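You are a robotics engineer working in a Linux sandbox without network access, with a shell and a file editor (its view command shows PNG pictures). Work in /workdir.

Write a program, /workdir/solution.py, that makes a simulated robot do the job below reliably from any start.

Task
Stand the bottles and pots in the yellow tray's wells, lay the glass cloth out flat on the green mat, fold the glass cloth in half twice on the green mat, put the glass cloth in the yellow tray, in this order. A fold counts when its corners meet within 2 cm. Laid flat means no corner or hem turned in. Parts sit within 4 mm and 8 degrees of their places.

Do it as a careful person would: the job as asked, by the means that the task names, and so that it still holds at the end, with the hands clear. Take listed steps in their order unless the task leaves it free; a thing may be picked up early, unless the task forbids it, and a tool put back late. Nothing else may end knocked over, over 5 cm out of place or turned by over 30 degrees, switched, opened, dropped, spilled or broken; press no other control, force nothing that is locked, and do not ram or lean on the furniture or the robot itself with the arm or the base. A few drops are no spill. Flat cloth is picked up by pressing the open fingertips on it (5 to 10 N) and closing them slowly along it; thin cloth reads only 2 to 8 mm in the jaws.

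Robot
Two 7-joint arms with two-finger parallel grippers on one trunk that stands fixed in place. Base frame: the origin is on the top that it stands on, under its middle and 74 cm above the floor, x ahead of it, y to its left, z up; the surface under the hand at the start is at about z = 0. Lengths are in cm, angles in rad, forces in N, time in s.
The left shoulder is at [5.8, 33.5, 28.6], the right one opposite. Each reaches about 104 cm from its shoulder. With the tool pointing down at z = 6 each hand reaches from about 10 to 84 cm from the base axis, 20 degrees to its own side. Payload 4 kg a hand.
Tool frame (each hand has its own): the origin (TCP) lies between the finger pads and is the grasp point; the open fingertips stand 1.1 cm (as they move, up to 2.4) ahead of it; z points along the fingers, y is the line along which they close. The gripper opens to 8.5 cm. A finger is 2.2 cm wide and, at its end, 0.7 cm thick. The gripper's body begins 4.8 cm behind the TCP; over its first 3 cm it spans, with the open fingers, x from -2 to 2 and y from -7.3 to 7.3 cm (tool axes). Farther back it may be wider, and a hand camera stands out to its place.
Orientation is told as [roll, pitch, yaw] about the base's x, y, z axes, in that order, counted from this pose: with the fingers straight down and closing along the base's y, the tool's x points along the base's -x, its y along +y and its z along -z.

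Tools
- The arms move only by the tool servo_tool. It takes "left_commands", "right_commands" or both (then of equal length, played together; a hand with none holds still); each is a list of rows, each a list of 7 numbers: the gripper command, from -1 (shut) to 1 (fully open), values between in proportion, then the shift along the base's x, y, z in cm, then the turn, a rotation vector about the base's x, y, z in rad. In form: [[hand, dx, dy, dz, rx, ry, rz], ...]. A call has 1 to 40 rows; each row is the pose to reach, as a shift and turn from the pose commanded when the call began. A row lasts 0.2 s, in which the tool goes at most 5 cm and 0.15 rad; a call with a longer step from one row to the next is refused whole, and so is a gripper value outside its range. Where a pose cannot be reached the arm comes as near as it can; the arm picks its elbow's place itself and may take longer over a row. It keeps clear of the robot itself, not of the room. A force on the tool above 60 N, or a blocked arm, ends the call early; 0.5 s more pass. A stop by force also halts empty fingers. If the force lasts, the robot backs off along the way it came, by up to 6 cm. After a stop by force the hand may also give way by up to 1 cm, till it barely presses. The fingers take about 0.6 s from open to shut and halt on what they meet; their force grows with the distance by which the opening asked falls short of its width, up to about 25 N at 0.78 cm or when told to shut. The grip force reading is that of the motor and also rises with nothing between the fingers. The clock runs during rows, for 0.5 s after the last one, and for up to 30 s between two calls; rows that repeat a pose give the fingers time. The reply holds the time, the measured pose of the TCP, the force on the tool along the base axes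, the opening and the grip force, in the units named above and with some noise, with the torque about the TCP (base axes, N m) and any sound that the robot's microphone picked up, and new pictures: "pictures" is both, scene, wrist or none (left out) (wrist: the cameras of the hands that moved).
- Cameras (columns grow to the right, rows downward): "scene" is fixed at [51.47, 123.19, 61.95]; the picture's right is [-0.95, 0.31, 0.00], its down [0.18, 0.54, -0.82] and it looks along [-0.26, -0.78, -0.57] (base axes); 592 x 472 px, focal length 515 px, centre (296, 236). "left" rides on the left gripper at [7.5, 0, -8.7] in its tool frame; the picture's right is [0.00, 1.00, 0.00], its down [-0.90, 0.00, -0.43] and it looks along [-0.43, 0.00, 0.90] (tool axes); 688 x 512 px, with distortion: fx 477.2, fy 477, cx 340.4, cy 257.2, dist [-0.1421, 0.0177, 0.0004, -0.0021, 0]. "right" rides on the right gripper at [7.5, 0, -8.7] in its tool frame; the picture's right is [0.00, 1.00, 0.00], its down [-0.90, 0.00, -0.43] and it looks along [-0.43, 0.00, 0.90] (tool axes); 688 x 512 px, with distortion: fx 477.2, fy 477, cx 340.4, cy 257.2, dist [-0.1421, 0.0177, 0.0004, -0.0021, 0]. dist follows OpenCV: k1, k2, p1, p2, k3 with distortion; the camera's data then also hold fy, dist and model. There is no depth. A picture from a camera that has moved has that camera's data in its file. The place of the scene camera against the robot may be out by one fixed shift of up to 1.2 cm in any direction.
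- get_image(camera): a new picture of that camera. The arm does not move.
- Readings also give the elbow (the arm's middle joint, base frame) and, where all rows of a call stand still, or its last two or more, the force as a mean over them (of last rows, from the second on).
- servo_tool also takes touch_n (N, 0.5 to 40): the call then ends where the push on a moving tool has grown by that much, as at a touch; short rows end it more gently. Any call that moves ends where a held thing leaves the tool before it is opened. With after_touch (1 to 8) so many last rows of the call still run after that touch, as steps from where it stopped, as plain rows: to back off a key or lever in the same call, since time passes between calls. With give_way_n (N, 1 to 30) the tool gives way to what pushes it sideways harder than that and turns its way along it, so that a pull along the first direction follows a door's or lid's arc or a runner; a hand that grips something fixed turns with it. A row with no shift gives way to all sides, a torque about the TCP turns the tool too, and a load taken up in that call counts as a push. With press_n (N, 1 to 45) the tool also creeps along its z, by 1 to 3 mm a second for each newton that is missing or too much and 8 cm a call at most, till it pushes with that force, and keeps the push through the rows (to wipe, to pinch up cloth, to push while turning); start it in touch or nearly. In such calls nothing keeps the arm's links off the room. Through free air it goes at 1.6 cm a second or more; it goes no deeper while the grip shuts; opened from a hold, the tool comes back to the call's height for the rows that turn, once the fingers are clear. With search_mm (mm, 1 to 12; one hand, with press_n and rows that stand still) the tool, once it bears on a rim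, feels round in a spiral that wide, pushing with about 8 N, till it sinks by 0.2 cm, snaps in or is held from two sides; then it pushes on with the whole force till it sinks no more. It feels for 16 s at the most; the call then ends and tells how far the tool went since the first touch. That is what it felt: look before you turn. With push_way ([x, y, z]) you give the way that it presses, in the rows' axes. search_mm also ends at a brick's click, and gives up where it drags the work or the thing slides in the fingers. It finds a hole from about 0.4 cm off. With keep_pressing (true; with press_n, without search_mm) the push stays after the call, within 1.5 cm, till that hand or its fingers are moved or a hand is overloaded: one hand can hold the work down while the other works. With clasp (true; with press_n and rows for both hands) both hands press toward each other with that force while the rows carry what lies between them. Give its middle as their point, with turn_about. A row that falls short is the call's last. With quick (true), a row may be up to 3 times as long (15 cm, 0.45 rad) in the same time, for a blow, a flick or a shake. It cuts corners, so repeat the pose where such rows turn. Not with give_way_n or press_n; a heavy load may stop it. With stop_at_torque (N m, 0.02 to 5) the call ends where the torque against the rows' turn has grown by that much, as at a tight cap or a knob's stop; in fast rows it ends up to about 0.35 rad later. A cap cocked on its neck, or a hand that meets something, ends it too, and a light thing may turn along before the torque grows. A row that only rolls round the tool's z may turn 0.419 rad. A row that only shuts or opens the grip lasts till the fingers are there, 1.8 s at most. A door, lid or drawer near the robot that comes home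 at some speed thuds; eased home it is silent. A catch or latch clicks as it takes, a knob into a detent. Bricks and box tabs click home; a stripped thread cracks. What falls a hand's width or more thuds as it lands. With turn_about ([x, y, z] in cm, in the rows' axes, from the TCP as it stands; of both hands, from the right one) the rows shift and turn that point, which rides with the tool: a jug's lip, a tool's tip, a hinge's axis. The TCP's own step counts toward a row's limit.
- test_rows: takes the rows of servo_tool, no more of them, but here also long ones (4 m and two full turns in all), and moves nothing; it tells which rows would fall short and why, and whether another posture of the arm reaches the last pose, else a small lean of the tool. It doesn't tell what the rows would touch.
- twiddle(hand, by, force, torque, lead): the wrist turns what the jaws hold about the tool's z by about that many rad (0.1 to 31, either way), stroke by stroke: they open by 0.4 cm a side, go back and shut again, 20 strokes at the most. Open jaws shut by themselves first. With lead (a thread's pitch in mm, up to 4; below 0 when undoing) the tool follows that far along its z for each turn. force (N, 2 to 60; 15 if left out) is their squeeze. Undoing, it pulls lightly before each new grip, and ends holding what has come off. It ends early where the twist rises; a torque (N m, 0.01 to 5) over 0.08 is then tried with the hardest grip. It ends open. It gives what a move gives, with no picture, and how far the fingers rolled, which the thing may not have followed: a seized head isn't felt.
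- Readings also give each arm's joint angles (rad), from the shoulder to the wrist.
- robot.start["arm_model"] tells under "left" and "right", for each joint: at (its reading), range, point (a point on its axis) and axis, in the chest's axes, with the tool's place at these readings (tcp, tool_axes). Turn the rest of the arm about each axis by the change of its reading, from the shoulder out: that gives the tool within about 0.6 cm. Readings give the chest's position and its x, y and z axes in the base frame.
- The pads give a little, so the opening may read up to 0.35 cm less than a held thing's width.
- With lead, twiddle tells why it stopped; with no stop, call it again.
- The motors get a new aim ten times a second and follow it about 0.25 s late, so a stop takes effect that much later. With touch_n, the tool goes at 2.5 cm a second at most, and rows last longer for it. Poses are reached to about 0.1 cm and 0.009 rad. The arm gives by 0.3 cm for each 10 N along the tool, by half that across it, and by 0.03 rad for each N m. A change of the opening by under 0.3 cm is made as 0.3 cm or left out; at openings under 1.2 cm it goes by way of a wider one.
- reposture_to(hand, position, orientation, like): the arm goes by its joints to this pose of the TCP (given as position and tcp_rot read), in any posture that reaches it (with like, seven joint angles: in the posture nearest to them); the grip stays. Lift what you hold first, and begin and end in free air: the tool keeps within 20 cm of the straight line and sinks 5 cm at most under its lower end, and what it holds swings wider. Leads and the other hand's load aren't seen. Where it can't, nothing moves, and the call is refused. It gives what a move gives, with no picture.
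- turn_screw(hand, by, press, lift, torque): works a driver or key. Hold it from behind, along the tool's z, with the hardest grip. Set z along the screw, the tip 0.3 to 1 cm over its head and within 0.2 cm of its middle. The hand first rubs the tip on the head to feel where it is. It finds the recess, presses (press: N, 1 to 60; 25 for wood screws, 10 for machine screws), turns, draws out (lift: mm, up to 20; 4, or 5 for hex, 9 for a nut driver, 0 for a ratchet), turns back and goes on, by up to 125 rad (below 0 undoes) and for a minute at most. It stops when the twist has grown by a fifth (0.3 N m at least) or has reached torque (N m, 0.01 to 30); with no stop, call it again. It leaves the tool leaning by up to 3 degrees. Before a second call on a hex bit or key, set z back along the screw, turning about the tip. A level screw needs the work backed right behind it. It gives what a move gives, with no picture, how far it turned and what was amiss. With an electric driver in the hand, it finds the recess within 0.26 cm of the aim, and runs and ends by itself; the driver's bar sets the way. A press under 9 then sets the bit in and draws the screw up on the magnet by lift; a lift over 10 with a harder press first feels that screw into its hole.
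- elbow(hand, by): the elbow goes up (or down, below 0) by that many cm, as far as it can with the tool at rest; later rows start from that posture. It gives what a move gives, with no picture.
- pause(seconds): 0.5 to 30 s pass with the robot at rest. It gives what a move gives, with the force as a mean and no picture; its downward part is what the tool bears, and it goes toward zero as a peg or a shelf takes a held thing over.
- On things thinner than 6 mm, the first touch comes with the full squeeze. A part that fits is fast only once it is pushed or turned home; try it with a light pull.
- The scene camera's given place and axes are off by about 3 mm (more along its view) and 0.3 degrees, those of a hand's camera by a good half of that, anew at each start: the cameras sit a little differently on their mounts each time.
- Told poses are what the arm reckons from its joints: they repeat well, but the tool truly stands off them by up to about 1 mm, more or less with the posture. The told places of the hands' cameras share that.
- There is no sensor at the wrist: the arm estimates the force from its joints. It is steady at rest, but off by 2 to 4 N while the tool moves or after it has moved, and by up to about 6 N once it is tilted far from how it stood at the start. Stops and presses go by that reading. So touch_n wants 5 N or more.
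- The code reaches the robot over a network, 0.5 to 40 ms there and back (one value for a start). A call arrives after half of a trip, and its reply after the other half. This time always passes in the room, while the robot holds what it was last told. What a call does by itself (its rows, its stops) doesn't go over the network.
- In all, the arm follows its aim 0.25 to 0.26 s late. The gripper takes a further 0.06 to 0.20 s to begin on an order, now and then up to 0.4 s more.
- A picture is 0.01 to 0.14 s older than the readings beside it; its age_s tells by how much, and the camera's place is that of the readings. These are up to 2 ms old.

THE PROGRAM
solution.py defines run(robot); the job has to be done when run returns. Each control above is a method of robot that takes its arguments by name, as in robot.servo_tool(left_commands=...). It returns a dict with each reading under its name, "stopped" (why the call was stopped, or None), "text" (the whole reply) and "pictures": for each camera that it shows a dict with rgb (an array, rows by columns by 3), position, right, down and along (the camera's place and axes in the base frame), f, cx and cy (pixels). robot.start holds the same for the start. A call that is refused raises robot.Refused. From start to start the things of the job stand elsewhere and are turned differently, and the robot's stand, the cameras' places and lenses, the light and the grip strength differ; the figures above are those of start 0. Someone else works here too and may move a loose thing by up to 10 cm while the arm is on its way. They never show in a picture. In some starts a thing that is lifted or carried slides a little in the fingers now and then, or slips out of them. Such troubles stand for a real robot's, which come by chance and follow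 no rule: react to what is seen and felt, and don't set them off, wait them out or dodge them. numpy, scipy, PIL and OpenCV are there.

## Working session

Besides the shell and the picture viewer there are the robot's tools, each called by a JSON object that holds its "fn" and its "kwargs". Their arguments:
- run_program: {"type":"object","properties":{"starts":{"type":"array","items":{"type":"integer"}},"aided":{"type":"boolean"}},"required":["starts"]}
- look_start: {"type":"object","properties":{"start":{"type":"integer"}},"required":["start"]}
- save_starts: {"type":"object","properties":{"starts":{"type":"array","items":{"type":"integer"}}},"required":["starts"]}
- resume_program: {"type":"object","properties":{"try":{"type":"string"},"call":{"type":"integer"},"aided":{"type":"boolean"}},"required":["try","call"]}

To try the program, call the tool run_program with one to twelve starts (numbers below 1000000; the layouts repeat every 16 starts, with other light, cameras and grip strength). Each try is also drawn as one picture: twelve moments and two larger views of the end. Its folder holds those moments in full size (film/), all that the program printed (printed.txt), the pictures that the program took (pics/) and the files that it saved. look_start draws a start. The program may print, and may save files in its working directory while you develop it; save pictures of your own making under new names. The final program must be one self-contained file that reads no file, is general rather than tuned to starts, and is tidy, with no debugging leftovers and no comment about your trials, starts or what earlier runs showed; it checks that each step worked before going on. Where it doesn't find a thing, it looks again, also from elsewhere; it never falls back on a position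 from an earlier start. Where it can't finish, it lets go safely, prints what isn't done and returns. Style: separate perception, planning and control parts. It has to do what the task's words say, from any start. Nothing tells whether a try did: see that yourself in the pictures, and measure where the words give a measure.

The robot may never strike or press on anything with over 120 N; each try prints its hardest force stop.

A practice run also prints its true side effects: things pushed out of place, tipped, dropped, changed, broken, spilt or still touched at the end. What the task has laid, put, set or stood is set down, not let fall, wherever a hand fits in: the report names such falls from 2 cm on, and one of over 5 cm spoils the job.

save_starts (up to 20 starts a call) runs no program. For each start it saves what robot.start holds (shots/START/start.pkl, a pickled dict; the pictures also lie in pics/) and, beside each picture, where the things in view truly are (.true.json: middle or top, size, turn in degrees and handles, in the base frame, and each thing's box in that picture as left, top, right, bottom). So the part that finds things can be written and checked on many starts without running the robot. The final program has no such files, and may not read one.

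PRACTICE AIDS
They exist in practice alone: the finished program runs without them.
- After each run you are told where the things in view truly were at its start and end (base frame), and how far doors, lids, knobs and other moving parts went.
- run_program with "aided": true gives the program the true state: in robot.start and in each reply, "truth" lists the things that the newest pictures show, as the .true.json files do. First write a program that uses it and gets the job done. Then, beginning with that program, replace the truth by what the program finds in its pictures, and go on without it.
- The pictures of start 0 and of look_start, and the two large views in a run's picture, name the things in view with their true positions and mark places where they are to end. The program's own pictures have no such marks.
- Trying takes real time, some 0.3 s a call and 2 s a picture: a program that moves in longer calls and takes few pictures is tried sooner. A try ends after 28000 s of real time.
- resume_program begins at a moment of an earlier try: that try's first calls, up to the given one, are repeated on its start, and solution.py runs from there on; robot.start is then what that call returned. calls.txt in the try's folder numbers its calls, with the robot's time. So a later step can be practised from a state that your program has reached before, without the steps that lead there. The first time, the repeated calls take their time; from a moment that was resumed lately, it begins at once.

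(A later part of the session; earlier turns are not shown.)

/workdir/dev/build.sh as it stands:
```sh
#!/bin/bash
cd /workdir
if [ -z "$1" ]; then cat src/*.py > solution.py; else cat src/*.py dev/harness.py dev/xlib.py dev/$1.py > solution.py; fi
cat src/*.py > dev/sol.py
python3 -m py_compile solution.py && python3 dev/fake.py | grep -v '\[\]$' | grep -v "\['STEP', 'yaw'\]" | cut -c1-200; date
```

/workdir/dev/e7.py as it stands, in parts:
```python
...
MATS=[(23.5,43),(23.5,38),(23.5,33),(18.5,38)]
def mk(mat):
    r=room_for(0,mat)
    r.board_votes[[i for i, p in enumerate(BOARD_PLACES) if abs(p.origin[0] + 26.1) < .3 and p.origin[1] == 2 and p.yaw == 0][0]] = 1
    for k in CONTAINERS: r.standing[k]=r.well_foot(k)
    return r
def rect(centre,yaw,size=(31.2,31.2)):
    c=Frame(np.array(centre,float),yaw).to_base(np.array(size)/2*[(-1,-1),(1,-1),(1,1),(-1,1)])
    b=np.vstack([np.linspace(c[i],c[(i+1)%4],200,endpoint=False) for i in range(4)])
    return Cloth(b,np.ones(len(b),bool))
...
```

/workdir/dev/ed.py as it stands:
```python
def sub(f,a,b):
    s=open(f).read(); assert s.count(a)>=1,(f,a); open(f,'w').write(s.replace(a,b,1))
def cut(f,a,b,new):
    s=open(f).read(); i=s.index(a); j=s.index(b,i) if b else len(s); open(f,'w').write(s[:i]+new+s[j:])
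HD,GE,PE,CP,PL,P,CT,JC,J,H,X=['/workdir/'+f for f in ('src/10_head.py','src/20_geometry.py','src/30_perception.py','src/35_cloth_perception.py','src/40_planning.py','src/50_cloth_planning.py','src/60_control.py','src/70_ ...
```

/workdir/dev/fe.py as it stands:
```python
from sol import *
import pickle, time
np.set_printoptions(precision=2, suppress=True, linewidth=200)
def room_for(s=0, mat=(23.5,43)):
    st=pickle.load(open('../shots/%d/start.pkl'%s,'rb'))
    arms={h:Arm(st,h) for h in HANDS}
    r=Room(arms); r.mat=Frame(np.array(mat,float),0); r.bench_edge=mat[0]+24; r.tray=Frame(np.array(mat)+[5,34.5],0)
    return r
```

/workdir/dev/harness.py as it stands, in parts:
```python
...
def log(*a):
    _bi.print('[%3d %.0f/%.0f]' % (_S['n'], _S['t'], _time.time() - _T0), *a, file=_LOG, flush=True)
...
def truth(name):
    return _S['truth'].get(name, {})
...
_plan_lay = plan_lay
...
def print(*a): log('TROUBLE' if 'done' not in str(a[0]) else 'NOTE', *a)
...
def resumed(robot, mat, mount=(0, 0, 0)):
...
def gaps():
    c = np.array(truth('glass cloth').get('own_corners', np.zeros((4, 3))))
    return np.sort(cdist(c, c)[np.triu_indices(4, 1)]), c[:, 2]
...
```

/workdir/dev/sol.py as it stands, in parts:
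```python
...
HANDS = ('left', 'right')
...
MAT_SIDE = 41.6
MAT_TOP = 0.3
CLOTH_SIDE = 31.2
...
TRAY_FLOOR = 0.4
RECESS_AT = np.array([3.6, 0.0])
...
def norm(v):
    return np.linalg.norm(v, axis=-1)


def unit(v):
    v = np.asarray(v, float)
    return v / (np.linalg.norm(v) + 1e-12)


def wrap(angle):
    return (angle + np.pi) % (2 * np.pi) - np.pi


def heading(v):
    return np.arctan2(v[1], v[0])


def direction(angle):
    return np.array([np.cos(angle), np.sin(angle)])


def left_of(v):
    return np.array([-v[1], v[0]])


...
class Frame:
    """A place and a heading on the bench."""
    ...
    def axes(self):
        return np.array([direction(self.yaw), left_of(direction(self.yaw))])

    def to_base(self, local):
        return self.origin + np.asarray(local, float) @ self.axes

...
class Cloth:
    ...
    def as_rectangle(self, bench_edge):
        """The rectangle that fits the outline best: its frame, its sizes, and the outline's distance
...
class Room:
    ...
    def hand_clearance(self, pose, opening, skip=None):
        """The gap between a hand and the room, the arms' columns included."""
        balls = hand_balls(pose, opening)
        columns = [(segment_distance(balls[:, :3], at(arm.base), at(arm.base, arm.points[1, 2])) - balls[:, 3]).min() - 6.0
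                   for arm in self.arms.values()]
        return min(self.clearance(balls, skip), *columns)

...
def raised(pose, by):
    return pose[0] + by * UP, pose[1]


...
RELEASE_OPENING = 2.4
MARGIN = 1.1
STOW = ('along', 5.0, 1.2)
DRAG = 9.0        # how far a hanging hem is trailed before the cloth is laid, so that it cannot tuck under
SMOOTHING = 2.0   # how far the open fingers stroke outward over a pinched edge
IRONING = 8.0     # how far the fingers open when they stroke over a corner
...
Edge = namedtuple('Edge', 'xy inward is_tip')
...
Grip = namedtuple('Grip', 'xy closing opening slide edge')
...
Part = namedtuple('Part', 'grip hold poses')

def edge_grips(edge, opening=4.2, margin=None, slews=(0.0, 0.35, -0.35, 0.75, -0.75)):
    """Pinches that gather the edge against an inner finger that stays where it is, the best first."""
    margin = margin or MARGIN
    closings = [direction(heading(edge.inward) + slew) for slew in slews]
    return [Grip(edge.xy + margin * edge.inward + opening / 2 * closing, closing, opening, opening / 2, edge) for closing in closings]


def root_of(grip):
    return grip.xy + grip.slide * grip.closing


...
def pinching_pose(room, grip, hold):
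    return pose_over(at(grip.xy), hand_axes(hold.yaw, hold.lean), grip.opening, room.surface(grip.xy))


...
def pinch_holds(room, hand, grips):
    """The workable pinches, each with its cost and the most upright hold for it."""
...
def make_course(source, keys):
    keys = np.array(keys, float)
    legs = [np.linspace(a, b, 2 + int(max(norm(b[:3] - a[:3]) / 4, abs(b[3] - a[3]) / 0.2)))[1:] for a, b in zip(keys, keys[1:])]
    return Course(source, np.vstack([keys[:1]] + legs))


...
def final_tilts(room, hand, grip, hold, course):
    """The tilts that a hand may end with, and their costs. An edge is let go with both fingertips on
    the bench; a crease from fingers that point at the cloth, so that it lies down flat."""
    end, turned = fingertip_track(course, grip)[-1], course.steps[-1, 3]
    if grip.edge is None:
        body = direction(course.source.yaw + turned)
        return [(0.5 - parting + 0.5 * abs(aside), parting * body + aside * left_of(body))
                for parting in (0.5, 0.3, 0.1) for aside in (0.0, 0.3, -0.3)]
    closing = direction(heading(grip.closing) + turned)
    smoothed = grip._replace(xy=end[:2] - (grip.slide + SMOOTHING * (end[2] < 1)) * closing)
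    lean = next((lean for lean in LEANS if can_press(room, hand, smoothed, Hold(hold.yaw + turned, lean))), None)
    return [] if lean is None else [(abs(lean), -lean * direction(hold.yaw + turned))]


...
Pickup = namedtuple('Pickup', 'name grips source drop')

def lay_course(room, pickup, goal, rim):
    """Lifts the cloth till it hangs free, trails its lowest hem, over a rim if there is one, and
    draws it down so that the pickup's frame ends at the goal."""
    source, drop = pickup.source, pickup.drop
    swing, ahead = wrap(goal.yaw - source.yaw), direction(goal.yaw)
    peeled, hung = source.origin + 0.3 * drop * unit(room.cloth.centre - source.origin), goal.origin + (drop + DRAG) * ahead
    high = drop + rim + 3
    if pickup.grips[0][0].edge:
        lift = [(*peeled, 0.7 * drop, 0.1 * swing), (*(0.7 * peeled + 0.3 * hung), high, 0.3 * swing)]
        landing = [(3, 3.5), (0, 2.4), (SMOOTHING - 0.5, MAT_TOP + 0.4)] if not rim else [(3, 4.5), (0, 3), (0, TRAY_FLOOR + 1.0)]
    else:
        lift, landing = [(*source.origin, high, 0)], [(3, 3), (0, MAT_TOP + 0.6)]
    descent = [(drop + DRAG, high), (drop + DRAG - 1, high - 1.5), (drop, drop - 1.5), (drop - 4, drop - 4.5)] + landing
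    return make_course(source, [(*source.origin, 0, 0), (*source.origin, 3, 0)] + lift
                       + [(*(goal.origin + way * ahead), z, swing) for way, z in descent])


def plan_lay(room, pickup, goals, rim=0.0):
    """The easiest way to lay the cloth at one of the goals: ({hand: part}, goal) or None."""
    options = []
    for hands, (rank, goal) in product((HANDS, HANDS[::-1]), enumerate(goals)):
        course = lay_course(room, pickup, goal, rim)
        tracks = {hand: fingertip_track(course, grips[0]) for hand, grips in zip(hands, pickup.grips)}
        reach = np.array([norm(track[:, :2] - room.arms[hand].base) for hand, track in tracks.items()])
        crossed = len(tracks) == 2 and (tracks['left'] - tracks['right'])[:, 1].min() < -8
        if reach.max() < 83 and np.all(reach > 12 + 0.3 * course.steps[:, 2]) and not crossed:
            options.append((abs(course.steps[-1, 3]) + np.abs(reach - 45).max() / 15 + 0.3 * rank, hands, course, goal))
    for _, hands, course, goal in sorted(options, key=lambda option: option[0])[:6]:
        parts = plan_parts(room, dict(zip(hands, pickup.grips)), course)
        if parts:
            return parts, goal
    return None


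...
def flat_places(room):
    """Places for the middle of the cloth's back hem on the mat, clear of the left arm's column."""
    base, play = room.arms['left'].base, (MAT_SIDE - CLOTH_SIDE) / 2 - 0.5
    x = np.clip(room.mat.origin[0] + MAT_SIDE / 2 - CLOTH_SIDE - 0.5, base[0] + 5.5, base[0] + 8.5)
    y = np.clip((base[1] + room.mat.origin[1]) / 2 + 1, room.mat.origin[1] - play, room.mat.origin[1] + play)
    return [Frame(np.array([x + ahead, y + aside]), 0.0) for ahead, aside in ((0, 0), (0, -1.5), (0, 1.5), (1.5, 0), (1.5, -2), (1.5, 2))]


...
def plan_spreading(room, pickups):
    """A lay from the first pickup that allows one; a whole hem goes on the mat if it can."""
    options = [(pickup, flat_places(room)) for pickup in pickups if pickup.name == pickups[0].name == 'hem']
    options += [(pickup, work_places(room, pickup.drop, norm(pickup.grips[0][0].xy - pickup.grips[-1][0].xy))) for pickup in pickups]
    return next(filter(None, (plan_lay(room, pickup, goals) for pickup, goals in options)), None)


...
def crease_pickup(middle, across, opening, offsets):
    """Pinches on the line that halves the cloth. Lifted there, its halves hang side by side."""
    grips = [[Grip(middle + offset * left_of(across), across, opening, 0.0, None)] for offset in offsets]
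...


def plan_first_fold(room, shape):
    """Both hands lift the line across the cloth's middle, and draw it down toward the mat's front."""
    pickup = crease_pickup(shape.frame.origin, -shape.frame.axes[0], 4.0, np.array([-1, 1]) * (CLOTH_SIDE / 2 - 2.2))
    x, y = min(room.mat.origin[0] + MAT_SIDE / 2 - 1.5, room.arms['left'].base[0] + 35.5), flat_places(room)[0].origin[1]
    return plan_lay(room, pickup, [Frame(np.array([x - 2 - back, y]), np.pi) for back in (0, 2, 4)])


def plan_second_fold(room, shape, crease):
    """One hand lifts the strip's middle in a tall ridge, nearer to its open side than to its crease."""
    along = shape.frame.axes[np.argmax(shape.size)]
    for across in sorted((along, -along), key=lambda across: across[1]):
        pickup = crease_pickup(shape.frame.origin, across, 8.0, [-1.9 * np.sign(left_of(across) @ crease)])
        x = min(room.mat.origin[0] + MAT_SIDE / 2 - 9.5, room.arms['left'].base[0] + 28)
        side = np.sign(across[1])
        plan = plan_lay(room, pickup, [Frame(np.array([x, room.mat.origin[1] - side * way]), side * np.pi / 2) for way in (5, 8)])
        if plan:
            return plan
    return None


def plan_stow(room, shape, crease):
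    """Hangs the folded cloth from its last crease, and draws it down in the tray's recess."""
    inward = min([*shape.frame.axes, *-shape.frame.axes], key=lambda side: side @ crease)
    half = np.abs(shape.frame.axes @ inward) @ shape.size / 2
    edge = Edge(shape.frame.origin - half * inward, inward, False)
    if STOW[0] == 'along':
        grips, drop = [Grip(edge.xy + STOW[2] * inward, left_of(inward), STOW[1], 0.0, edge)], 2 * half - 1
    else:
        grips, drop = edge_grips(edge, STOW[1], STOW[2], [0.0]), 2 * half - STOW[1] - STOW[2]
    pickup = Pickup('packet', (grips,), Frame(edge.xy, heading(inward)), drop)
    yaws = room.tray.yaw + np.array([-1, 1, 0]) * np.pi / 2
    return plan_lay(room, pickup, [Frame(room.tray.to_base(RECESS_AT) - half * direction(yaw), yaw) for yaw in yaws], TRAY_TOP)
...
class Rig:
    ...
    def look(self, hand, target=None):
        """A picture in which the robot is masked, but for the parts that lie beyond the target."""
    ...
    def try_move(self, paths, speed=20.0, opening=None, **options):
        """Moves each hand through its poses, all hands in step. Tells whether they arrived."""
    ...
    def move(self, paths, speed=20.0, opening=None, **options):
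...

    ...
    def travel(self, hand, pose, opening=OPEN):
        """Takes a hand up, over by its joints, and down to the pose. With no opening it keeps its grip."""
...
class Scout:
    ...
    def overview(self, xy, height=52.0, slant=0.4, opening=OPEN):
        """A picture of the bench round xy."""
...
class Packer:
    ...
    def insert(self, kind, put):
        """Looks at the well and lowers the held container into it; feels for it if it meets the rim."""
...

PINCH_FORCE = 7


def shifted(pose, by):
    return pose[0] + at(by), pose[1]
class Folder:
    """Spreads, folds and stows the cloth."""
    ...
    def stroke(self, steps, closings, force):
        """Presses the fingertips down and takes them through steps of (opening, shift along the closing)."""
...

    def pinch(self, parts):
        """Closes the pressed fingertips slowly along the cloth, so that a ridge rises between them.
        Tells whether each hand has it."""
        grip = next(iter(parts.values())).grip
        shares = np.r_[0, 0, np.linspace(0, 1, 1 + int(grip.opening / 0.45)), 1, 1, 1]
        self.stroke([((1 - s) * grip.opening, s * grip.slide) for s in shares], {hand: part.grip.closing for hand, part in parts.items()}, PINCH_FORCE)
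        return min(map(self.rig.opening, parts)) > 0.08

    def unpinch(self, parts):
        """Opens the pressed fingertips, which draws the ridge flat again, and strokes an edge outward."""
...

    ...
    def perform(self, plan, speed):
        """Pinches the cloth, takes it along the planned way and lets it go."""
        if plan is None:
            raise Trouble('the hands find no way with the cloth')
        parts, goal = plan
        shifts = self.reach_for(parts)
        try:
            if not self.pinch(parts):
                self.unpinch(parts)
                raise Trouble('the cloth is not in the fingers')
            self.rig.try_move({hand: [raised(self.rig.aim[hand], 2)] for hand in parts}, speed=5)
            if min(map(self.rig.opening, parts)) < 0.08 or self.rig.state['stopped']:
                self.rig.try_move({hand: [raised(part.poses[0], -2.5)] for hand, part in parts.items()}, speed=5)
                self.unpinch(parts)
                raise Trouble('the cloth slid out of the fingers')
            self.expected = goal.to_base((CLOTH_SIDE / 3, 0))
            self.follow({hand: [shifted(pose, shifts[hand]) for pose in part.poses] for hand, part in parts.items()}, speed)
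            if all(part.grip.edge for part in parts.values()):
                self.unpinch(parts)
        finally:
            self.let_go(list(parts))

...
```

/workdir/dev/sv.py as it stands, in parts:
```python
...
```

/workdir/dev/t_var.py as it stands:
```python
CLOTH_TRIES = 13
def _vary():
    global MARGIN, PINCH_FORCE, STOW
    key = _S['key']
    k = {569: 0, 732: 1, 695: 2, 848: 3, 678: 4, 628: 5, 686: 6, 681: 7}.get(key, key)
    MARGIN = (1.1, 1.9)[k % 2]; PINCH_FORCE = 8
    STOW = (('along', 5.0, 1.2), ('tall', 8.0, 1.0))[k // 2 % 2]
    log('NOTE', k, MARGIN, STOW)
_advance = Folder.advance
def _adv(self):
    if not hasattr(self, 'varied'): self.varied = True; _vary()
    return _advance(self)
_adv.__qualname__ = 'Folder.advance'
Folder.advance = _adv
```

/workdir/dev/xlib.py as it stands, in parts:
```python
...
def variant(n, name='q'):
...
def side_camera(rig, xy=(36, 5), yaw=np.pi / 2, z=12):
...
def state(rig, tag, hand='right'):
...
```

```bash
cd /workdir; for r in runs/027_*; do echo $r $(grep "NOTE [0-9]" $r/log.txt | cut -d']' -f2 | cut -c1-16) $(grep PINCH $r/log.txt | sed 's/.*PINCH //; s/ //g'); done
cat > dev/x9.py <<'E'
def run(robot):
    try: strip_tests(robot)
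    except Exception: log(_tb.format_exc())
def strip_tests(robot):
    scout = resumed(robot, (23.5, 43), (-0.2, 0.17, -0.3)); f = Folder(scout); rig, room = f.rig, f.room
    k = variant(3); f.folds = 1
    tests = (((38.86, 5.5, 16, 0.45), (38.86, 5.5, 16, 0.45), (31.1, 5.5, 7, 1.1), (46.6, 6.5, 7, 0.45)),
             ((38.86, 5.5, 7, 0.45), (38.86, 5.5, 7, 0.45), (31.1, 5.5, 16, 1.1), (46.6, 6.5, 16, 0.45)))[k % 2]
    side_camera(rig)
    def pairs(tag):
        rig.look('right'); c = np.array(truth('glass cloth')['own_corners'])
        log('SNAP', 'v%d' % _S['k'], tag, rig.opening('left'), c[1] - c[0], c[2] - c[3], 'y', c[:, 1])
    pairs('begin')
    for y, opening, force, step in tests:
        _, grip, hold = next(pinch_holds(room, 'left', [Grip(np.array([32.6, y]), -direction(0.021 + np.pi / 2), opening, 0, None)]))
        parts = {'left': Part(grip, hold, [])}; down = pinching_pose(room, grip, hold)
        rig.travel('left', raised(down, 4), grip.opening) if rig.aim['left'][0][2] > 15 else rig.move({'left': [raised(down, 4)]}, opening=grip.opening)
        rig.try_move({'left': [raised(down, 0.6)]}, speed=5, touch_n=8)
        shares = np.r_[0, 0, 0, 0, np.linspace(0, 1, 1 + int(grip.opening / step)), 1, 1, 1]
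        f.stroke([((1 - s) * grip.opening, 0) for s in shares], {'left': grip.closing}, force)
        pairs('%s/%s/%s' % (opening, force, step))
        f.unpinch(parts); rig.move({'left': [raised(rig.aim['left'], 4)]}, speed=10); pairs('open')
E
: > dev/queue_q; dev/build.sh x9
```

```text
runs/027_start0 NOTE 0 1.1 ('al [0.73] [0.53,0.32] [0.21,0.28] [0.21,0.28] [0.45,0.28] [0.21,0.24] [0.21,0.21] [0.49] [0.8] [0.28]
runs/027_start1 NOTE 1 1.9 ('al [0.23] [0.35,0.23] [0.08,0.2] [0.16,0.23] [0.2,0.16] [0.27,0.35] [0.23,0.08] [0.23,0.2] [0.2,0.31] [0.39] [0.62]
runs/027_start10 NOTE 6 1.1 ('ta [0.19] [0.26,0.26] [0.26,0.29] [0.16,0.26] [0.26,0.38] [0.19,0.26] [0.29] [0.26,0.51] [0.26] [0.32,0.7] [0.32] [0.32,0.19]
runs/027_start15 NOTE 7 1.9 ('ta [0.23] [0.21,0.28] [0.28,0.28] [0.21,0.32] [0.0,0.23] [0.21,0.0] [0.0] [0.12,0.21] [0.21,0.23] [0.23,0.21] [0.23,0.23]
runs/027_start2 NOTE 2 1.1 ('ta [0.84] [0.15,0.55] [0.76,0.25] [0.15,0.21] [0.25,0.21] [0.29,0.21] [0.29,0.15]
runs/027_start4 NOTE 3 1.9 ('ta [0.16] [0.2,0.16] [0.2] [0.6,0.68] [0.2,0.2] [0.2] [0.52,0.64] [0.64,0.28] [0.24] [0.2,0.28] [0.36,0.56] [0.16,0.32]
runs/027_start6 NOTE 4 1.1 ('al [0.0] [0.2] [0.16,0.32] [0.76,0.8] [0.08,0.24] [0.28] [0.24,0.2] [0.2,0.24] [0.2,0.2] [0.4] [0.16] [0.2,0.4]
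runs/027_start8 NOTE 5 1.9 ('al [0.19] [0.31,0.43] [0.09,0.09] [0.25,0.19] [0.19,0.4] [0.25,0.19] [0.19,0.19] [0.4] [0.25]
unused: ['do_cloth', 'filmed', 'scene', 'tb']
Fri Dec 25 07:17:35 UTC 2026
```

{"fn": "resume_program", "kwargs": {"try": "027_start6", "call": 329, "aided": true}}

```text
start 6: the program ran to its end; ended at 731 s after 37 calls; force stops 0; side effects: none; picture: runs/037_start6/film.png
truly, at the start (base frame, cm): resin bottle middle [7.4, 14.0, 4.1], turned 112.0 degrees; hardener bottle middle [6.4, 67.8, 3.3], turned 112.0 degrees; pigment pot middle [17.8, 3.7, 2.1], turned 85.0 degrees; gel coat pot middle [1.9, 78.7, 2.4], turned -9.0 degrees; glass cloth middle [33.0, 5.2, 1.7], its own corners [[26.0, 0.7, 1.6], [27.7, 9.6, 0.1], [26.6, 16.2, 1.0], [47.1, -1.3, 0.1]], 34% lying open; green mat top [23.5, 43.0, 0.3], turned -90.0 degrees; yellow tray top [32.1, 77.5, 0.4], turned -90.0 degrees; shackle pack middle [28.5, -15.0, 0.8], turned 5.0 degrees; brown mailer right inner wall middle [32.0, -26.6, 0.2], turned to 0.0 degrees (shut 90.0, open 0.0)
truly, at the end (base frame, cm): resin bottle middle [17.7, 69.6, 4.5], turned -98.0 degrees; hardener bottle middle [17.7, 74.5, 3.7], turned 97.0 degrees; pigment pot middle [17.6, 79.0, 2.5], turned -125.0 degrees; gel coat pot middle [17.7, 84.9, 2.8], turned -24.0 degrees; glass cloth middle [33.1, 38.4, 0.8], its own corners [[26.6, 24.0, 0.4], [26.6, 24.7, 0.5], [24.6, 51.3, 0.5], [24.7, 50.5, 0.4]], 45% lying open; green mat top [23.5, 43.0, 0.3], turned -90.0 degrees; yellow tray top [32.1, 77.5, 0.4], turned -90.0 degrees; shackle pack middle [28.5, -15.0, 0.8], turned 5.0 degrees; yellow tray middle [28.5, 77.5, 1.2], turned 90.0 degrees; brown mailer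 right inner wall middle [32.0, -26.6, 0.2], turned to 0.0 degrees (shut 90.0, open 0.0); brown mailer right outer wall middle [32.0, -33.5, 0.2], turned to -0.0 degrees (shut 90.0, open 0.0); brown mailer right front ear middle [40.4, -34.6, 0.2], turned to -0.0 degrees (shut 90.0, open 0.0); brown mailer right back ear middle [23.6, -34.6, 0.2], turned to 0.0 degrees (shut 90.0, open 0.0); repair kit leaflet middle [-12.1, 47.9, 13.3], turned 87.0 degrees
truly, parts that move: brown mailer right inner wall turns from 90 (shut) to 0 (open) degrees: 0 at the start, 0 to 0 on the way, 0 at the end; brown mailer front wall turns from 90 (shut) to 0 (open) degrees: 0 at the start, 0 to 0 on the way, 0 at the end; brown mailer right front ear turns from 90 (shut) to 0 (open) degrees: -0 at the start, -0 to -0 on the way, -0 at the end; brown mailer left front ear turns from 90 (shut) to 0 (open) degrees: -0 at the start, -0 to -0 on the way, -0 at the end; brown mailer right outer wall turns from 90 (shut) to 0 (open) degrees: -0 at the start, -0 to -0 on the way, -0 at the end; brown mailer back wall turns from 90 (shut) to 0 (open) degrees: -0 at the start, -0 to -0 on the way, -0 at the end; brown mailer left outer wall turns from 90 (shut) to 0 (open) degrees: -0 at the start, -0 to -0 on the way, -0 at the end; brown mailer right wall top turns from 90 (shut) to 0 (open) degrees: 0 at the start, 0 to 0 on the way, 0 at the end
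```

{"fn": "resume_program", "kwargs": {"try": "027_start6", "call": 329, "aided": true}}

```text
start 6: the program ran to its end; ended at 727 s after 37 calls; force stops 0; side effects: none; picture: runs/038_start6/film.png
truly, at the start (base frame, cm): resin bottle middle [7.4, 14.0, 4.1], turned 112.0 degrees; hardener bottle middle [6.4, 67.8, 3.3], turned 112.0 degrees; pigment pot middle [17.8, 3.7, 2.1], turned 85.0 degrees; gel coat pot middle [1.9, 78.7, 2.4], turned -9.0 degrees; glass cloth middle [33.0, 5.2, 1.7], its own corners [[26.0, 0.7, 1.6], [27.7, 9.6, 0.1], [26.6, 16.2, 1.0], [47.1, -1.3, 0.1]], 34% lying open; green mat top [23.5, 43.0, 0.3], turned -90.0 degrees; yellow tray top [32.1, 77.5, 0.4], turned -90.0 degrees; shackle pack middle [28.5, -15.0, 0.8], turned 5.0 degrees; brown mailer right inner wall middle [32.0, -26.6, 0.2], turned to 0.0 degrees (shut 90.0, open 0.0)
truly, at the end (base frame, cm): resin bottle middle [17.7, 69.6, 4.5], turned -98.0 degrees; hardener bottle middle [17.7, 74.5, 3.7], turned 97.0 degrees; pigment pot middle [17.6, 79.0, 2.5], turned -125.0 degrees; gel coat pot middle [17.7, 84.9, 2.8], turned -24.0 degrees; glass cloth middle [33.2, 38.8, 0.7], its own corners [[26.1, 24.2, 0.4], [26.0, 25.2, 0.5], [25.7, 52.4, 0.4], [25.5, 52.0, 0.4]], 45% lying open; green mat top [23.5, 43.0, 0.3], turned -90.0 degrees; yellow tray top [32.1, 77.5, 0.4], turned -90.0 degrees; shackle pack middle [28.5, -15.0, 0.8], turned 5.0 degrees; yellow tray middle [28.5, 77.5, 1.2], turned 90.0 degrees; brown mailer right inner wall middle [32.0, -26.6, 0.2], turned to 0.0 degrees (shut 90.0, open 0.0); brown mailer right outer wall middle [32.0, -33.5, 0.2], turned to -0.0 degrees (shut 90.0, open 0.0); brown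 mailer right front ear middle [40.4, -34.6, 0.2], turned to -0.0 degrees (shut 90.0, open 0.0); brown mailer right back ear middle [23.6, -34.6, 0.2], turned to 0.0 degrees (shut 90.0, open 0.0); repair kit leaflet middle [-12.1, 47.9, 13.3], turned 87.0 degrees
truly, parts that move: brown mailer right inner wall turns from 90 (shut) to 0 (open) degrees: 0 at the start, 0 to 0 on the way, 0 at the end; brown mailer front wall turns from 90 (shut) to 0 (open) degrees: 0 at the start, 0 to 0 on the way, 0 at the end; brown mailer right front ear turns from 90 (shut) to 0 (open) degrees: -0 at the start, -0 to -0 on the way, -0 at the end; brown mailer left front ear turns from 90 (shut) to 0 (open) degrees: -0 at the start, -0 to -0 on the way, -0 at the end; brown mailer right outer wall turns from 90 (shut) to 0 (open) degrees: -0 at the start, -0 to -0 on the way, -0 at the end; brown mailer back wall turns from 90 (shut) to 0 (open) degrees: -0 at the start, -0 to -0 on the way, -0 at the end; brown mailer left outer wall turns from 90 (shut) to 0 (open) degrees: -0 at the start, -0 to -0 on the way, -0 at the end; brown mailer right wall top turns from 90 (shut) to 0 (open) degrees: 0 at the start, 0 to 0 on the way, 0 at the end
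```

```bash
cd /workdir; for r in runs/03[78]*; do echo $r; cut -d']' -f2- $r/log.txt | cut -c1-200; done; cd dev; python3 sv.py 5 270 037 038
```

```text
runs/037_start6
 BEGUN
 NOTE queue 0
 SNAP v1 begin 8.52 [-0.2  0.7  0.1] [-0.1  0.2  0.1] y [22.8 23.5 54.4 54.2]
 SNAP v2 5.5/16/0.45 0.4 [-0.1  0.6  0.1] [-0.1  0.2  0.1] y [24.7 25.3 52.7 52.5]
 SNAP v3 open 5.52 [-0.1  0.6  0.1] [-0.2  0.2  0.1] y [22.9 23.5 54.5 54.3]
 SNAP v4 5.5/16/0.45 0.44 [-0.1  0.6  0.1] [-0.2  0.1  0.1] y [26.  26.6 50.6 50.5]
 SNAP v5 open 5.52 [0.  0.4 0.1] [-0.1  0.1  0.1] y [23.6 24.  53.7 53.6]
 SNAP v6 5.5/7/1.1 1.0 [0.1 1.  0.2] [-0.1  0.1  0.1] y [25.  26.  52.6 52.5]
 SNAP v7 open 5.56 [0.1 0.8 0.2] [-0.1  0.1  0.1] y [23.1 23.9 52.6 52.5]
 SNAP v8 6.5/7/0.45 0.32 [0.1 0.7 0.1] [-0.1  0.1  0.1] y [24.  24.7 49.6 49.5]
 SNAP v9 open 6.56 [0.  0.7 0.1] [-0.1  0.8  0.1] y [24.  24.7 51.3 50.5]
runs/038_start6
 BEGUN
 NOTE queue 1
 SNAP v1 begin 8.52 [-0.2  0.7  0.1] [-0.1  0.2  0.1] y [22.8 23.5 54.4 54.2]
 SNAP v2 5.5/7/0.45 0.36 [-0.1  0.6  0.1] [-0.2  0.2  0.1] y [24.7 25.3 52.8 52.6]
 SNAP v3 open 5.52 [-0.1  0.6  0.1] [-0.2  0.2  0.1] y [23.  23.6 54.5 54.3]
 SNAP v4 5.5/7/0.45 0.44 [-0.1  0.8  0.1] [-0.1  0.1  0.1] y [25.4 26.2 52.3 52.2]
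 SNAP v5 open 5.56 [0.  0.7 0.1] [-0.1  0.1  0.1] y [23.9 24.6 55.  54.9]
 SNAP v6 5.5/16/1.1 0.96 [0.1 0.9 0.3] [-0.1  0.1  0.1] y [25.2 26.1 52.9 52.8]
 SNAP v7 open 5.56 [-0.1  1.1  0.1] [-0.1  0.1  0.1] y [23.4 24.5 52.9 52.8]
 SNAP v8 6.5/16/0.45 1.08 [-0.1  1.1  0.1] [0.2 0.7 0.3] y [24.2 25.3 51.3 50.6]
 SNAP v9 open 6.48 [-0.1  1.   0.1] [0.2 0.4 0. ] y [24.2 25.2 52.4 52. ]
```

View /tmp/m.png

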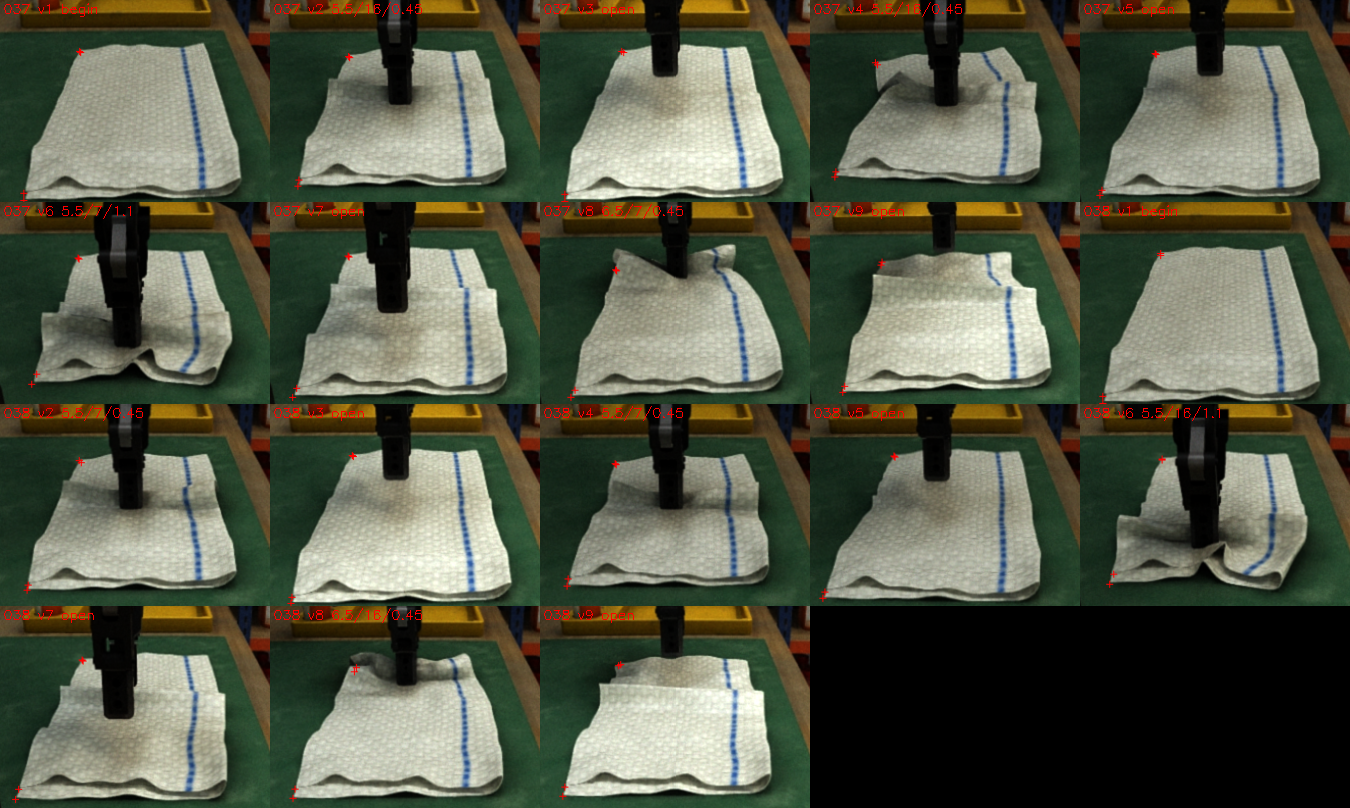

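```bash
cd /workdir; mkdir -p old/src_038; cp src/* old/src_038/; cd dev; python3 - <<'E'
from ed import *
cut(P,"MARGIN = 1.1","SMOOTHING =","OVER_EDGE = True\n")
cut(P,"def edge_grips","    closings =",'''def edge_grips(edge, opening=4.4, margin=1.1, slews=(0.0, 0.35, -0.35, 0.75, -0.75)):
    """Pinches that gather the edge against an inner finger that stays where it is, the best first.
    The outer finger starts that margin inside the edge."""
''')
sub(P,'''    on the bench; a crease from fingers that point at the cloth, so that it lies down flat."""''' if False else '''the bench; a crease from fingers that point at the cloth, so that it lies down flat."""''','''the bench; a crease best from fingers that point at the cloth, so that it lies down flat."""''')
sub(P,'''        return [(0.5 - parting + 0.5 * abs(aside), parting * body + aside * left_of(body))
                for parting in (0.5, 0.3, 0.1) for aside in (0.0, 0.3, -0.3)]''','''        tilts = [(0.5 - parting + 0.5 * abs(aside), parting * body + aside * left_of(body))
                 for parting in (0.5, 0.25, 0.0) for aside in (0.0, 0.3, -0.3)]
        return sorted(tilts, key=lambda tilt: tilt[0])''')
cut(P,"def lay_course","        tracks = {",'''def trailed_descent(room, goal, drop):
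    """The hanging hem touches down gently and trails, so that it cannot tuck under. As with all
    descents, each step is the way still to go and the height."""
    return [(drop + 9, drop + 3), (drop + 8, drop + 1.5), (drop, drop - 1.5), (drop - 4, drop - 4.5), (3, 3.5)]


def descent_over_bench_edge(room, goal, drop):
    """The cloth is let down in front of the bench and drawn in over its edge, which strokes it flat."""
    edge, low = room.bench_edge - goal.origin[0], max(5.5, drop - 12)
    return [(edge + 4, drop + 4), (edge + 4, low), (edge - 2, low - 0.5), (4, 4)]


def descent_over_mat_edge(room, goal, drop):
    """The hem trails on the bench, till the mat's edge catches a corner that has run ahead."""
    return [(drop + 14, drop + 4), (drop + 13, drop + 1), (drop + 6, drop - 0.5), (drop, drop - 1.5), (drop - 4, drop - 4.5), (3, 3)]


def descent_over_rim(room, goal, drop):
    """The hem touches down before the tray, and is drawn in over its rim."""
    return [(drop + 5, drop + 5.5), (drop + 4, drop + 1.5), (drop, drop - 1), (drop - 4, drop - 4), (3, 4)]


def lay_course(room, pickup, goal, descent):
    """Lifts the cloth till it hangs free, and draws it down so that the pickup's frame ends at the goal."""
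    source, drop = pickup.source, pickup.drop
    swing, ahead, steps = wrap(goal.yaw - source.yaw), direction(goal.yaw), descent(room, goal, drop)
    peeled, hung, high = source.origin + 0.3 * drop * unit(room.cloth.centre - source.origin), goal.origin + steps[0][0] * ahead, steps[0][1]
    lift = [(*peeled, 0.7 * drop, 0.1 * swing), (*(0.7 * peeled + 0.3 * hung), high, 0.3 * swing)]
    if pickup.name == 'crease':
        lift, landing = [(*source.origin, high, 0)], [(0, MAT_TOP + 0.6)]
    elif pickup.name == 'packet':
        landing = [(0, TRAY_FLOOR + 0.7)]
    else:
        landing = [(0, 2.4), (SMOOTHING - 0.5, MAT_TOP + 0.4)]
    return make_course(source, [(*source.origin, 0, 0), (*source.origin, 3, 0)] + lift
                       + [(*(goal.origin + way * ahead), z, swing) for way, z in steps + landing])


def plan_lay(room, pickup, goals, descent):
    """The easiest way to lay the cloth at one of the goals: ({hand: part}, goal) or None."""
    options = []
    for hands, (rank, goal) in product((HANDS, HANDS[::-1]), enumerate(goals)):
        course = lay_course(room, pickup, goal, descent)
''')
sub(P,"[(pickup, flat_places(room)) for","[(pickup, flat_places(room), descent_over_bench_edge if OVER_EDGE else trailed_descent) for")
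sub(P,"pickup.grips[-1][0].xy))) for pickup in pickups]","pickup.grips[-1][0].xy)), trailed_descent)\n                for pickup in pickups]")
sub(P,"(plan_lay(room, pickup, goals) for pickup, goals in options)","(plan_lay(room, *option) for option in options)")
cut(P,"def plan_first_fold",None,'''def plan_first_fold(room, shape):
    """Both hands lift the line across the cloth's middle, and draw it in from the bench's front."""
    pickup = crease_pickup(shape.frame.origin, shape.frame.axes[0], 4.0, np.array([-1, 1]) * (CLOTH_SIDE / 2 - 2.2))
    x, y = room.mat.origin[0] + MAT_SIDE / 2 - pickup.drop - 1.8, flat_places(room)[0].origin[1]
    goals = [Frame(np.array([x, y + aside]), 0.0) for aside in (0, 2, 4) if y + aside < room.mat.origin[1] + 4.5]
    return plan_lay(room, pickup, goals, descent_over_bench_edge)


def plan_second_fold(room, shape, crease):
    """One hand lifts the strip's middle in a ridge that is tall enough to take in both layers, and
    draws it onto the mat from the right."""
    along = shape.frame.axes[np.argmax(shape.size)]
    across = -along * np.sign(along[1])
    pickup = crease_pickup(shape.frame.origin, across, 5.8, [-0.7 * np.sign(left_of(across) @ crease)])
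    x, y = room.mat.origin + [MAT_SIDE / 2 - 10, pickup.drop + 5 - MAT_SIDE / 2]
    return plan_lay(room, pickup, [Frame(np.array([x, y + way]), -np.pi / 2) for way in (0, 3)], descent_over_mat_edge)


def plan_stow(room, shape, crease):
    """One finger holds the folded cloth down while the other, from outside, turns its last crease up
    against it. Held so by its faces, the cloth is drawn down in the tray's recess."""
    inward = min([*shape.frame.axes, *-shape.frame.axes], key=lambda side: side @ crease)
    half = np.abs(shape.frame.axes @ inward) @ shape.size / 2
    grip, = edge_grips(Edge(shape.frame.origin - half * inward, inward, False), 6.0, -0.9, [0.0])
    depth = (root_of(grip) - shape.frame.origin) @ inward
    pickup = Pickup('packet', ([grip],), Frame(root_of(grip), heading(inward)), half - depth)
    yaws = room.tray.yaw + np.array([-1, 1, 0]) * np.pi / 2
    return plan_lay(room, pickup, [Frame(room.tray.to_base(RECESS_AT) + depth * direction(yaw), yaw) for yaw in yaws], descent_over_rim)


''')
sub(J,"PINCH_FORCE = 7\n\n\n","")
sub(J,"PINCH_FORCE)","8)")
sub(J,'''            self.rig.try_move({hand: [raised(self.rig.aim[hand], 2)] for hand in parts}, speed=5)
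''','''            pressed = {hand: self.rig.aim[hand] for hand in parts}
            self.rig.try_move({hand: [raised(pose, 2)] for hand, pose in pressed.items()}, speed=5)
''')
sub(J,"self.rig.try_move({hand: [raised(part.poses[0], -2.5)] for hand, part in parts.items()}, speed=5)","self.rig.try_move({hand: [raised(pose, 0.4)] for hand, pose in pressed.items()}, speed=5, touch_n=8)")
sub(H,'''def plan_lay(room, pickup, goals, rim=0.0):
    t = _time.time(); r = _plan_lay(room, pickup, goals, rim)''','''def plan_lay(room, pickup, goals, descent):
    t = _time.time(); r = _plan_lay(room, pickup, goals, descent)''')
open('t_var.py','w').write('''CLOTH_TRIES = 15
def _vary():
    global OVER_EDGE
    OVER_EDGE = variant(3) != 0
    log('NOTE edge', OVER_EDGE)
_advance = Folder.advance
def _adv(self):
    if not hasattr(self, 'varied'): self.varied = True; _vary()
    return _advance(self)
_adv.__qualname__ = 'Folder.advance'
Folder.advance = _adv
_fs = Folder.folds_seen
def _fs2(self, shape):
    if self.folds > 0 and norm(shape.frame.origin - self.room.tray.origin) > 12:
        c = np.array(truth('glass cloth')['own_corners']); log('FOLDED', self.folds, gaps()[0], c.tolist())
        try: self.scout.overview(shape.frame.origin, 30, 0.3); state(self.rig, 'close%d' % self.folds, 'left')
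        except Trouble: pass
    return _fs(self, shape)
Folder.folds_seen = _fs2
''')
E
cat e7.py; ./build.sh t_var
```

```text
from fe import *
MATS=[(23.5,43),(23.5,38),(23.5,33),(18.5,38)]
def mk(mat):
    r=room_for(0,mat)
    r.board_votes[[i for i, p in enumerate(BOARD_PLACES) if abs(p.origin[0] + 26.1) < .3 and p.origin[1] == 2 and p.yaw == 0][0]] = 1
    for k in CONTAINERS: r.standing[k]=r.well_foot(k)
    return r
def rect(centre,yaw,size=(31.2,31.2)):
    c=Frame(np.array(centre,float),yaw).to_base(np.array(size)/2*[(-1,-1),(1,-1),(1,1),(-1,1)])
    b=np.vstack([np.linspace(c[i],c[(i+1)%4],200,endpoint=False) for i in range(4)])
    return Cloth(b,np.ones(len(b),bool))
def show(name,plan,t):
    if not plan: print('  ',name,'NONE %.1fs'%(time.time()-t)); return
    print('  ',name,plan[1].origin,'%.2f'%plan[1].yaw,{h[0]:'%s c%.2f lean%.2f end%s'%(p.grip.xy,heading(p.grip.closing),p.hold.lean,p.poses[-1][1][:2,2]) for h,p in plan[0].items()},'%.1fs'%(time.time()-t))
if __name__=='__main__':
  for mat in MATS:
    r=mk(mat); print(mat)
    r.cloth=c=rect((30,mat[1]-35),0.3); t=time.time(); p=plan_spreading(r,hem_pickups(c)); show('hem',p,t)
    r.cloth=c=rect(p[1].to_base((15.6,0)),0.05); t=time.time(); p2=plan_spreading(r,hem_pickups(c)); show('again',p2,t)
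    t=time.time(); p=plan_first_fold(r,c.as_rectangle(r.bench_edge)); show('f1',p,t)
    if not p: continue
    r.cloth=c=rect(p[1].to_base((5.8,0)),0.03,(15.8,31.4)); t=time.time(); p=plan_second_fold(r,c.as_rectangle(r.bench_edge),-direction(p[1].yaw)); show('f2',p,t)
    if not p: continue
    r.cloth=c=rect(p[1].to_base((3.8,0)),0.03,(15.8,15.9)); t=time.time(); p=plan_stow(r,c.as_rectangle(r.bench_edge),-direction(p[1].yaw)); show('stow',p,t)
unused: ['do_cloth', 'filmed', 'scene', 'side_camera', 'tb']
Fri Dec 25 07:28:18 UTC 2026
```

```bash
cd /workdir/dev; sed -i 's/to_base((5.8,0))/to_base((6.6,0))/; s/to_base((3.8,0))/to_base((6,0))/' e7.py; python3 e7.py
```

```text
(23.5, 43)
   hem [14.1 41. ] 0.00 {'l': '[19.64 -8.42] c1.84 lean0.00 end[0. 0.]', 'r': '[46.59 -0.75] c2.66 lean0.00 end[-0.17  0.17]'} 3.4s
   again [12.6 39. ] 0.00 {'r': '[17.11 27.09] c0.84 lean-0.25 end[-0.17  0.17]', 'l': '[15.79 53.59] c-0.74 lean-0.25 end[-0.17 -0.17]'} 1.3s
   f1 [28.9 39. ] 0.00 {'r': '[30.37 27.62] c0.05 lean0.00 end[0.47 0.28]', 'l': '[29.03 54.38] c0.05 lean0.00 end[ 0.47 -0.28]'} 0.8s
   f2 [34.3 39.9] -1.57 {'l': '[36.2  39.02] c-1.54 lean0.00 end[ 0.   -0.48]'} 0.1s
   stow NONE 0.3s
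(23.5, 38)
   hem [12.6 36.5] 0.00 {'r': '[ 21.25 -13.59] c1.09 lean-0.25 end[0. 0.]', 'l': '[13.41 11.75] c-0.49 lean0.25 end[-0.17 -0.17]'} 3.2s
   again [12.6 36.5] 0.00 {'r': '[15.61 22.59] c0.84 lean0.00 end[0. 0.]', 'l': '[14.29 49.09] c-0.74 lean-0.25 end[-0.17 -0.17]'} 1.3s
   f1 [28.9 36.5] 0.00 {'r': '[28.87 23.12] c0.05 lean0.00 end[ 0.48 -0.  ]', 'l': '[27.53 49.88] c0.05 lean0.00 end[ 0.47 -0.28]'} 0.8s
   f2 [34.3 34.9] -1.57 {'l': '[36.2  36.52] c-1.54 lean0.00 end[ 0.   -0.48]'} 0.1s
   stow NONE 0.3s
(23.5, 33)
   hem [12.6 34. ] 0.00 {'r': '[ 20.52 -18.36] c1.44 lean-0.25 end[0. 0.]', 'l': '[13.41  6.75] c-0.49 lean0.00 end[-0.17 -0.17]'} 2.7s
   again [12.6 34. ] 0.00 {'r': '[15.61 20.09] c0.84 lean0.00 end[0. 0.]', 'l': '[14.29 46.59] c-0.74 lean-0.45 end[-0.17 -0.17]'} 1.3s
   f1 [28.9 34. ] 0.00 {'r': '[28.87 20.62] c0.05 lean0.00 end[ 0.48 -0.  ]', 'l': '[27.53 47.38] c0.05 lean0.00 end[ 0.24 -0.29]'} 1.7s
   f2 [34.3 29.9] -1.57 {'l': '[36.2  34.02] c-1.54 lean0.00 end[ 0.   -0.48]'} 0.1s
   stow NONE 0.5s
(18.5, 38)
   hem [11.52 36.5 ] 0.00 {'r': '[ 21.25 -13.59] c1.09 lean-0.25 end[0. 0.]', 'l': '[13.41 11.75] c-0.49 lean0.25 end[-0.17 -0.17]'} 4.6s
   again [11.52 36.5 ] 0.00 {'r': '[14.53 22.59] c0.84 lean0.00 end[0. 0.]', 'l': '[13.2  49.09] c-0.74 lean-0.25 end[-0.17 -0.17]'} 1.2s
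   f1 [23.9 36.5] 0.00 {'r': '[27.79 23.12] c0.05 lean0.00 end[0.47 0.28]', 'l': '[26.45 49.88] c0.05 lean0.00 end[ 0.47 -0.28]'} 1.1s
   f2 [29.3 34.9] -1.57 {'l': '[31.2  36.52] c-1.54 lean0.00 end[ 0.   -0.48]'} 0.1s
   stow NONE 0.3s
```

```bash
cd /workdir/dev; python3 - <<'E'
from ed import *
sub(P,"6.0, -0.9, [0.0])","5.8, -0.8, [0.0])")
sub(P,"+ depth * direction(yaw), yaw) for yaw in yaws], descent_over_rim)","+ (depth + 0.4) * direction(yaw), yaw) for yaw in yaws], descent_over_rim)")
sub(P,"    return plan_lay(room, pickup, [Frame(room.tray.to_base(RECESS_AT) + (depth + 0.4) * direction(yaw), yaw) for yaw in yaws], descent_over_rim)","    goals = [Frame(room.tray.to_base(RECESS_AT) + (depth + 0.4) * direction(yaw), yaw) for yaw in yaws]\n    return plan_lay(room, pickup, goals, descent_over_rim)")
E
: > queue_q; ./build.sh t_var;  python3 e7.py | grep stow
```

```text
unused: ['do_cloth', 'filmed', 'scene', 'side_camera', 'tb']
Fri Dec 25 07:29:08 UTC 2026
   stow NONE 0.3s
   stow NONE 0.3s
   stow NONE 0.3s
   stow NONE 0.2s
```

```bash
cd /workdir/dev; cat > /tmp/t.py <<'E'
import sys; sys.path.insert(0,'/workdir/dev')
from e7 import *
import sol
r=mk(MATS[0]); r.cloth=c=rect((34.3,33.9),0.03,(15.8,15.9))
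o=sol.can_press
def cp(room,hand,grip,hold):
    pose=pinching_pose(room,grip,hold); v=o(room,hand,grip,hold); print(hand,grip.xy,hold,v,room.hand_clearance(pose,grip.opening)); return v
sol.can_press=cp
plan_stow(r,c.as_rectangle(r.bench_edge),np.array([0,1.]))
E
python3 /tmp/t.py | head -20
```

```text
left [34.12 39.75] Hold(yaw=np.float64(-3.1115518136557596), lean=0.0) True 15.818939026784719
left [32.1  82.95] Hold(yaw=np.float64(-3.141592653589793), lean=0.0) False -0.14933506150301734
left [32.1  82.95] Hold(yaw=np.float64(-3.141592653589793), lean=-0.25) False -0.07357826266194967
left [32.1  82.95] Hold(yaw=np.float64(-3.141592653589793), lean=0.25) False -0.07357826266194967
left [32.1  82.95] Hold(yaw=np.float64(-3.141592653589793), lean=-0.45) False -0.0809992372997328
left [32.1  82.95] Hold(yaw=np.float64(-3.141592653589793), lean=0.45) False -0.0809992372997328
left [32.1  82.95] Hold(yaw=np.float64(-3.141592653589793), lean=-0.6) False -0.14933506150692533
left [32.1  82.95] Hold(yaw=np.float64(-3.141592653589793), lean=0.6) False -0.1493350614972051
left [34.12 39.75] Hold(yaw=np.float64(-3.1115518136557596), lean=0.0) True 15.818939026784719
left [26.65 77.5 ] Hold(yaw=np.float64(-1.5707963267948961), lean=0.0) False -0.1493350615025253
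left [26.65 77.5 ] Hold(yaw=np.float64(-1.5707963267948961), lean=-0.25) False -0.07357826266194967
left [26.65 77.5 ] Hold(yaw=np.float64(-1.5707963267948961), lean=0.25) False -0.07357826266194967
left [26.65 77.5 ] Hold(yaw=np.float64(-1.5707963267948961), lean=-0.45) False -0.0809992372997328
left [26.65 77.5 ] Hold(yaw=np.float64(-1.5707963267948961), lean=0.45) False -0.0809992372997328
left [26.65 77.5 ] Hold(yaw=np.float64(-1.5707963267948961), lean=-0.6) False -0.14933506150447928
left [26.65 77.5 ] Hold(yaw=np.float64(-1.5707963267948961), lean=0.6) False -0.14933506149962272
left [34.12 39.75] Hold(yaw=np.float64(-3.1115518136557596), lean=0.0) True 15.818939026784719
left [32.1  72.05] Hold(yaw=np.float64(4.440892098500626e-16), lean=0.0) False -0.14933506150206521
left [32.1  72.05] Hold(yaw=np.float64(4.440892098500626e-16), lean=-0.25) False -0.07357826266194967
left [32.1  72.05] Hold(yaw=np.float64(4.440892098500626e-16), lean=0.25) False -0.07357826266194967
```

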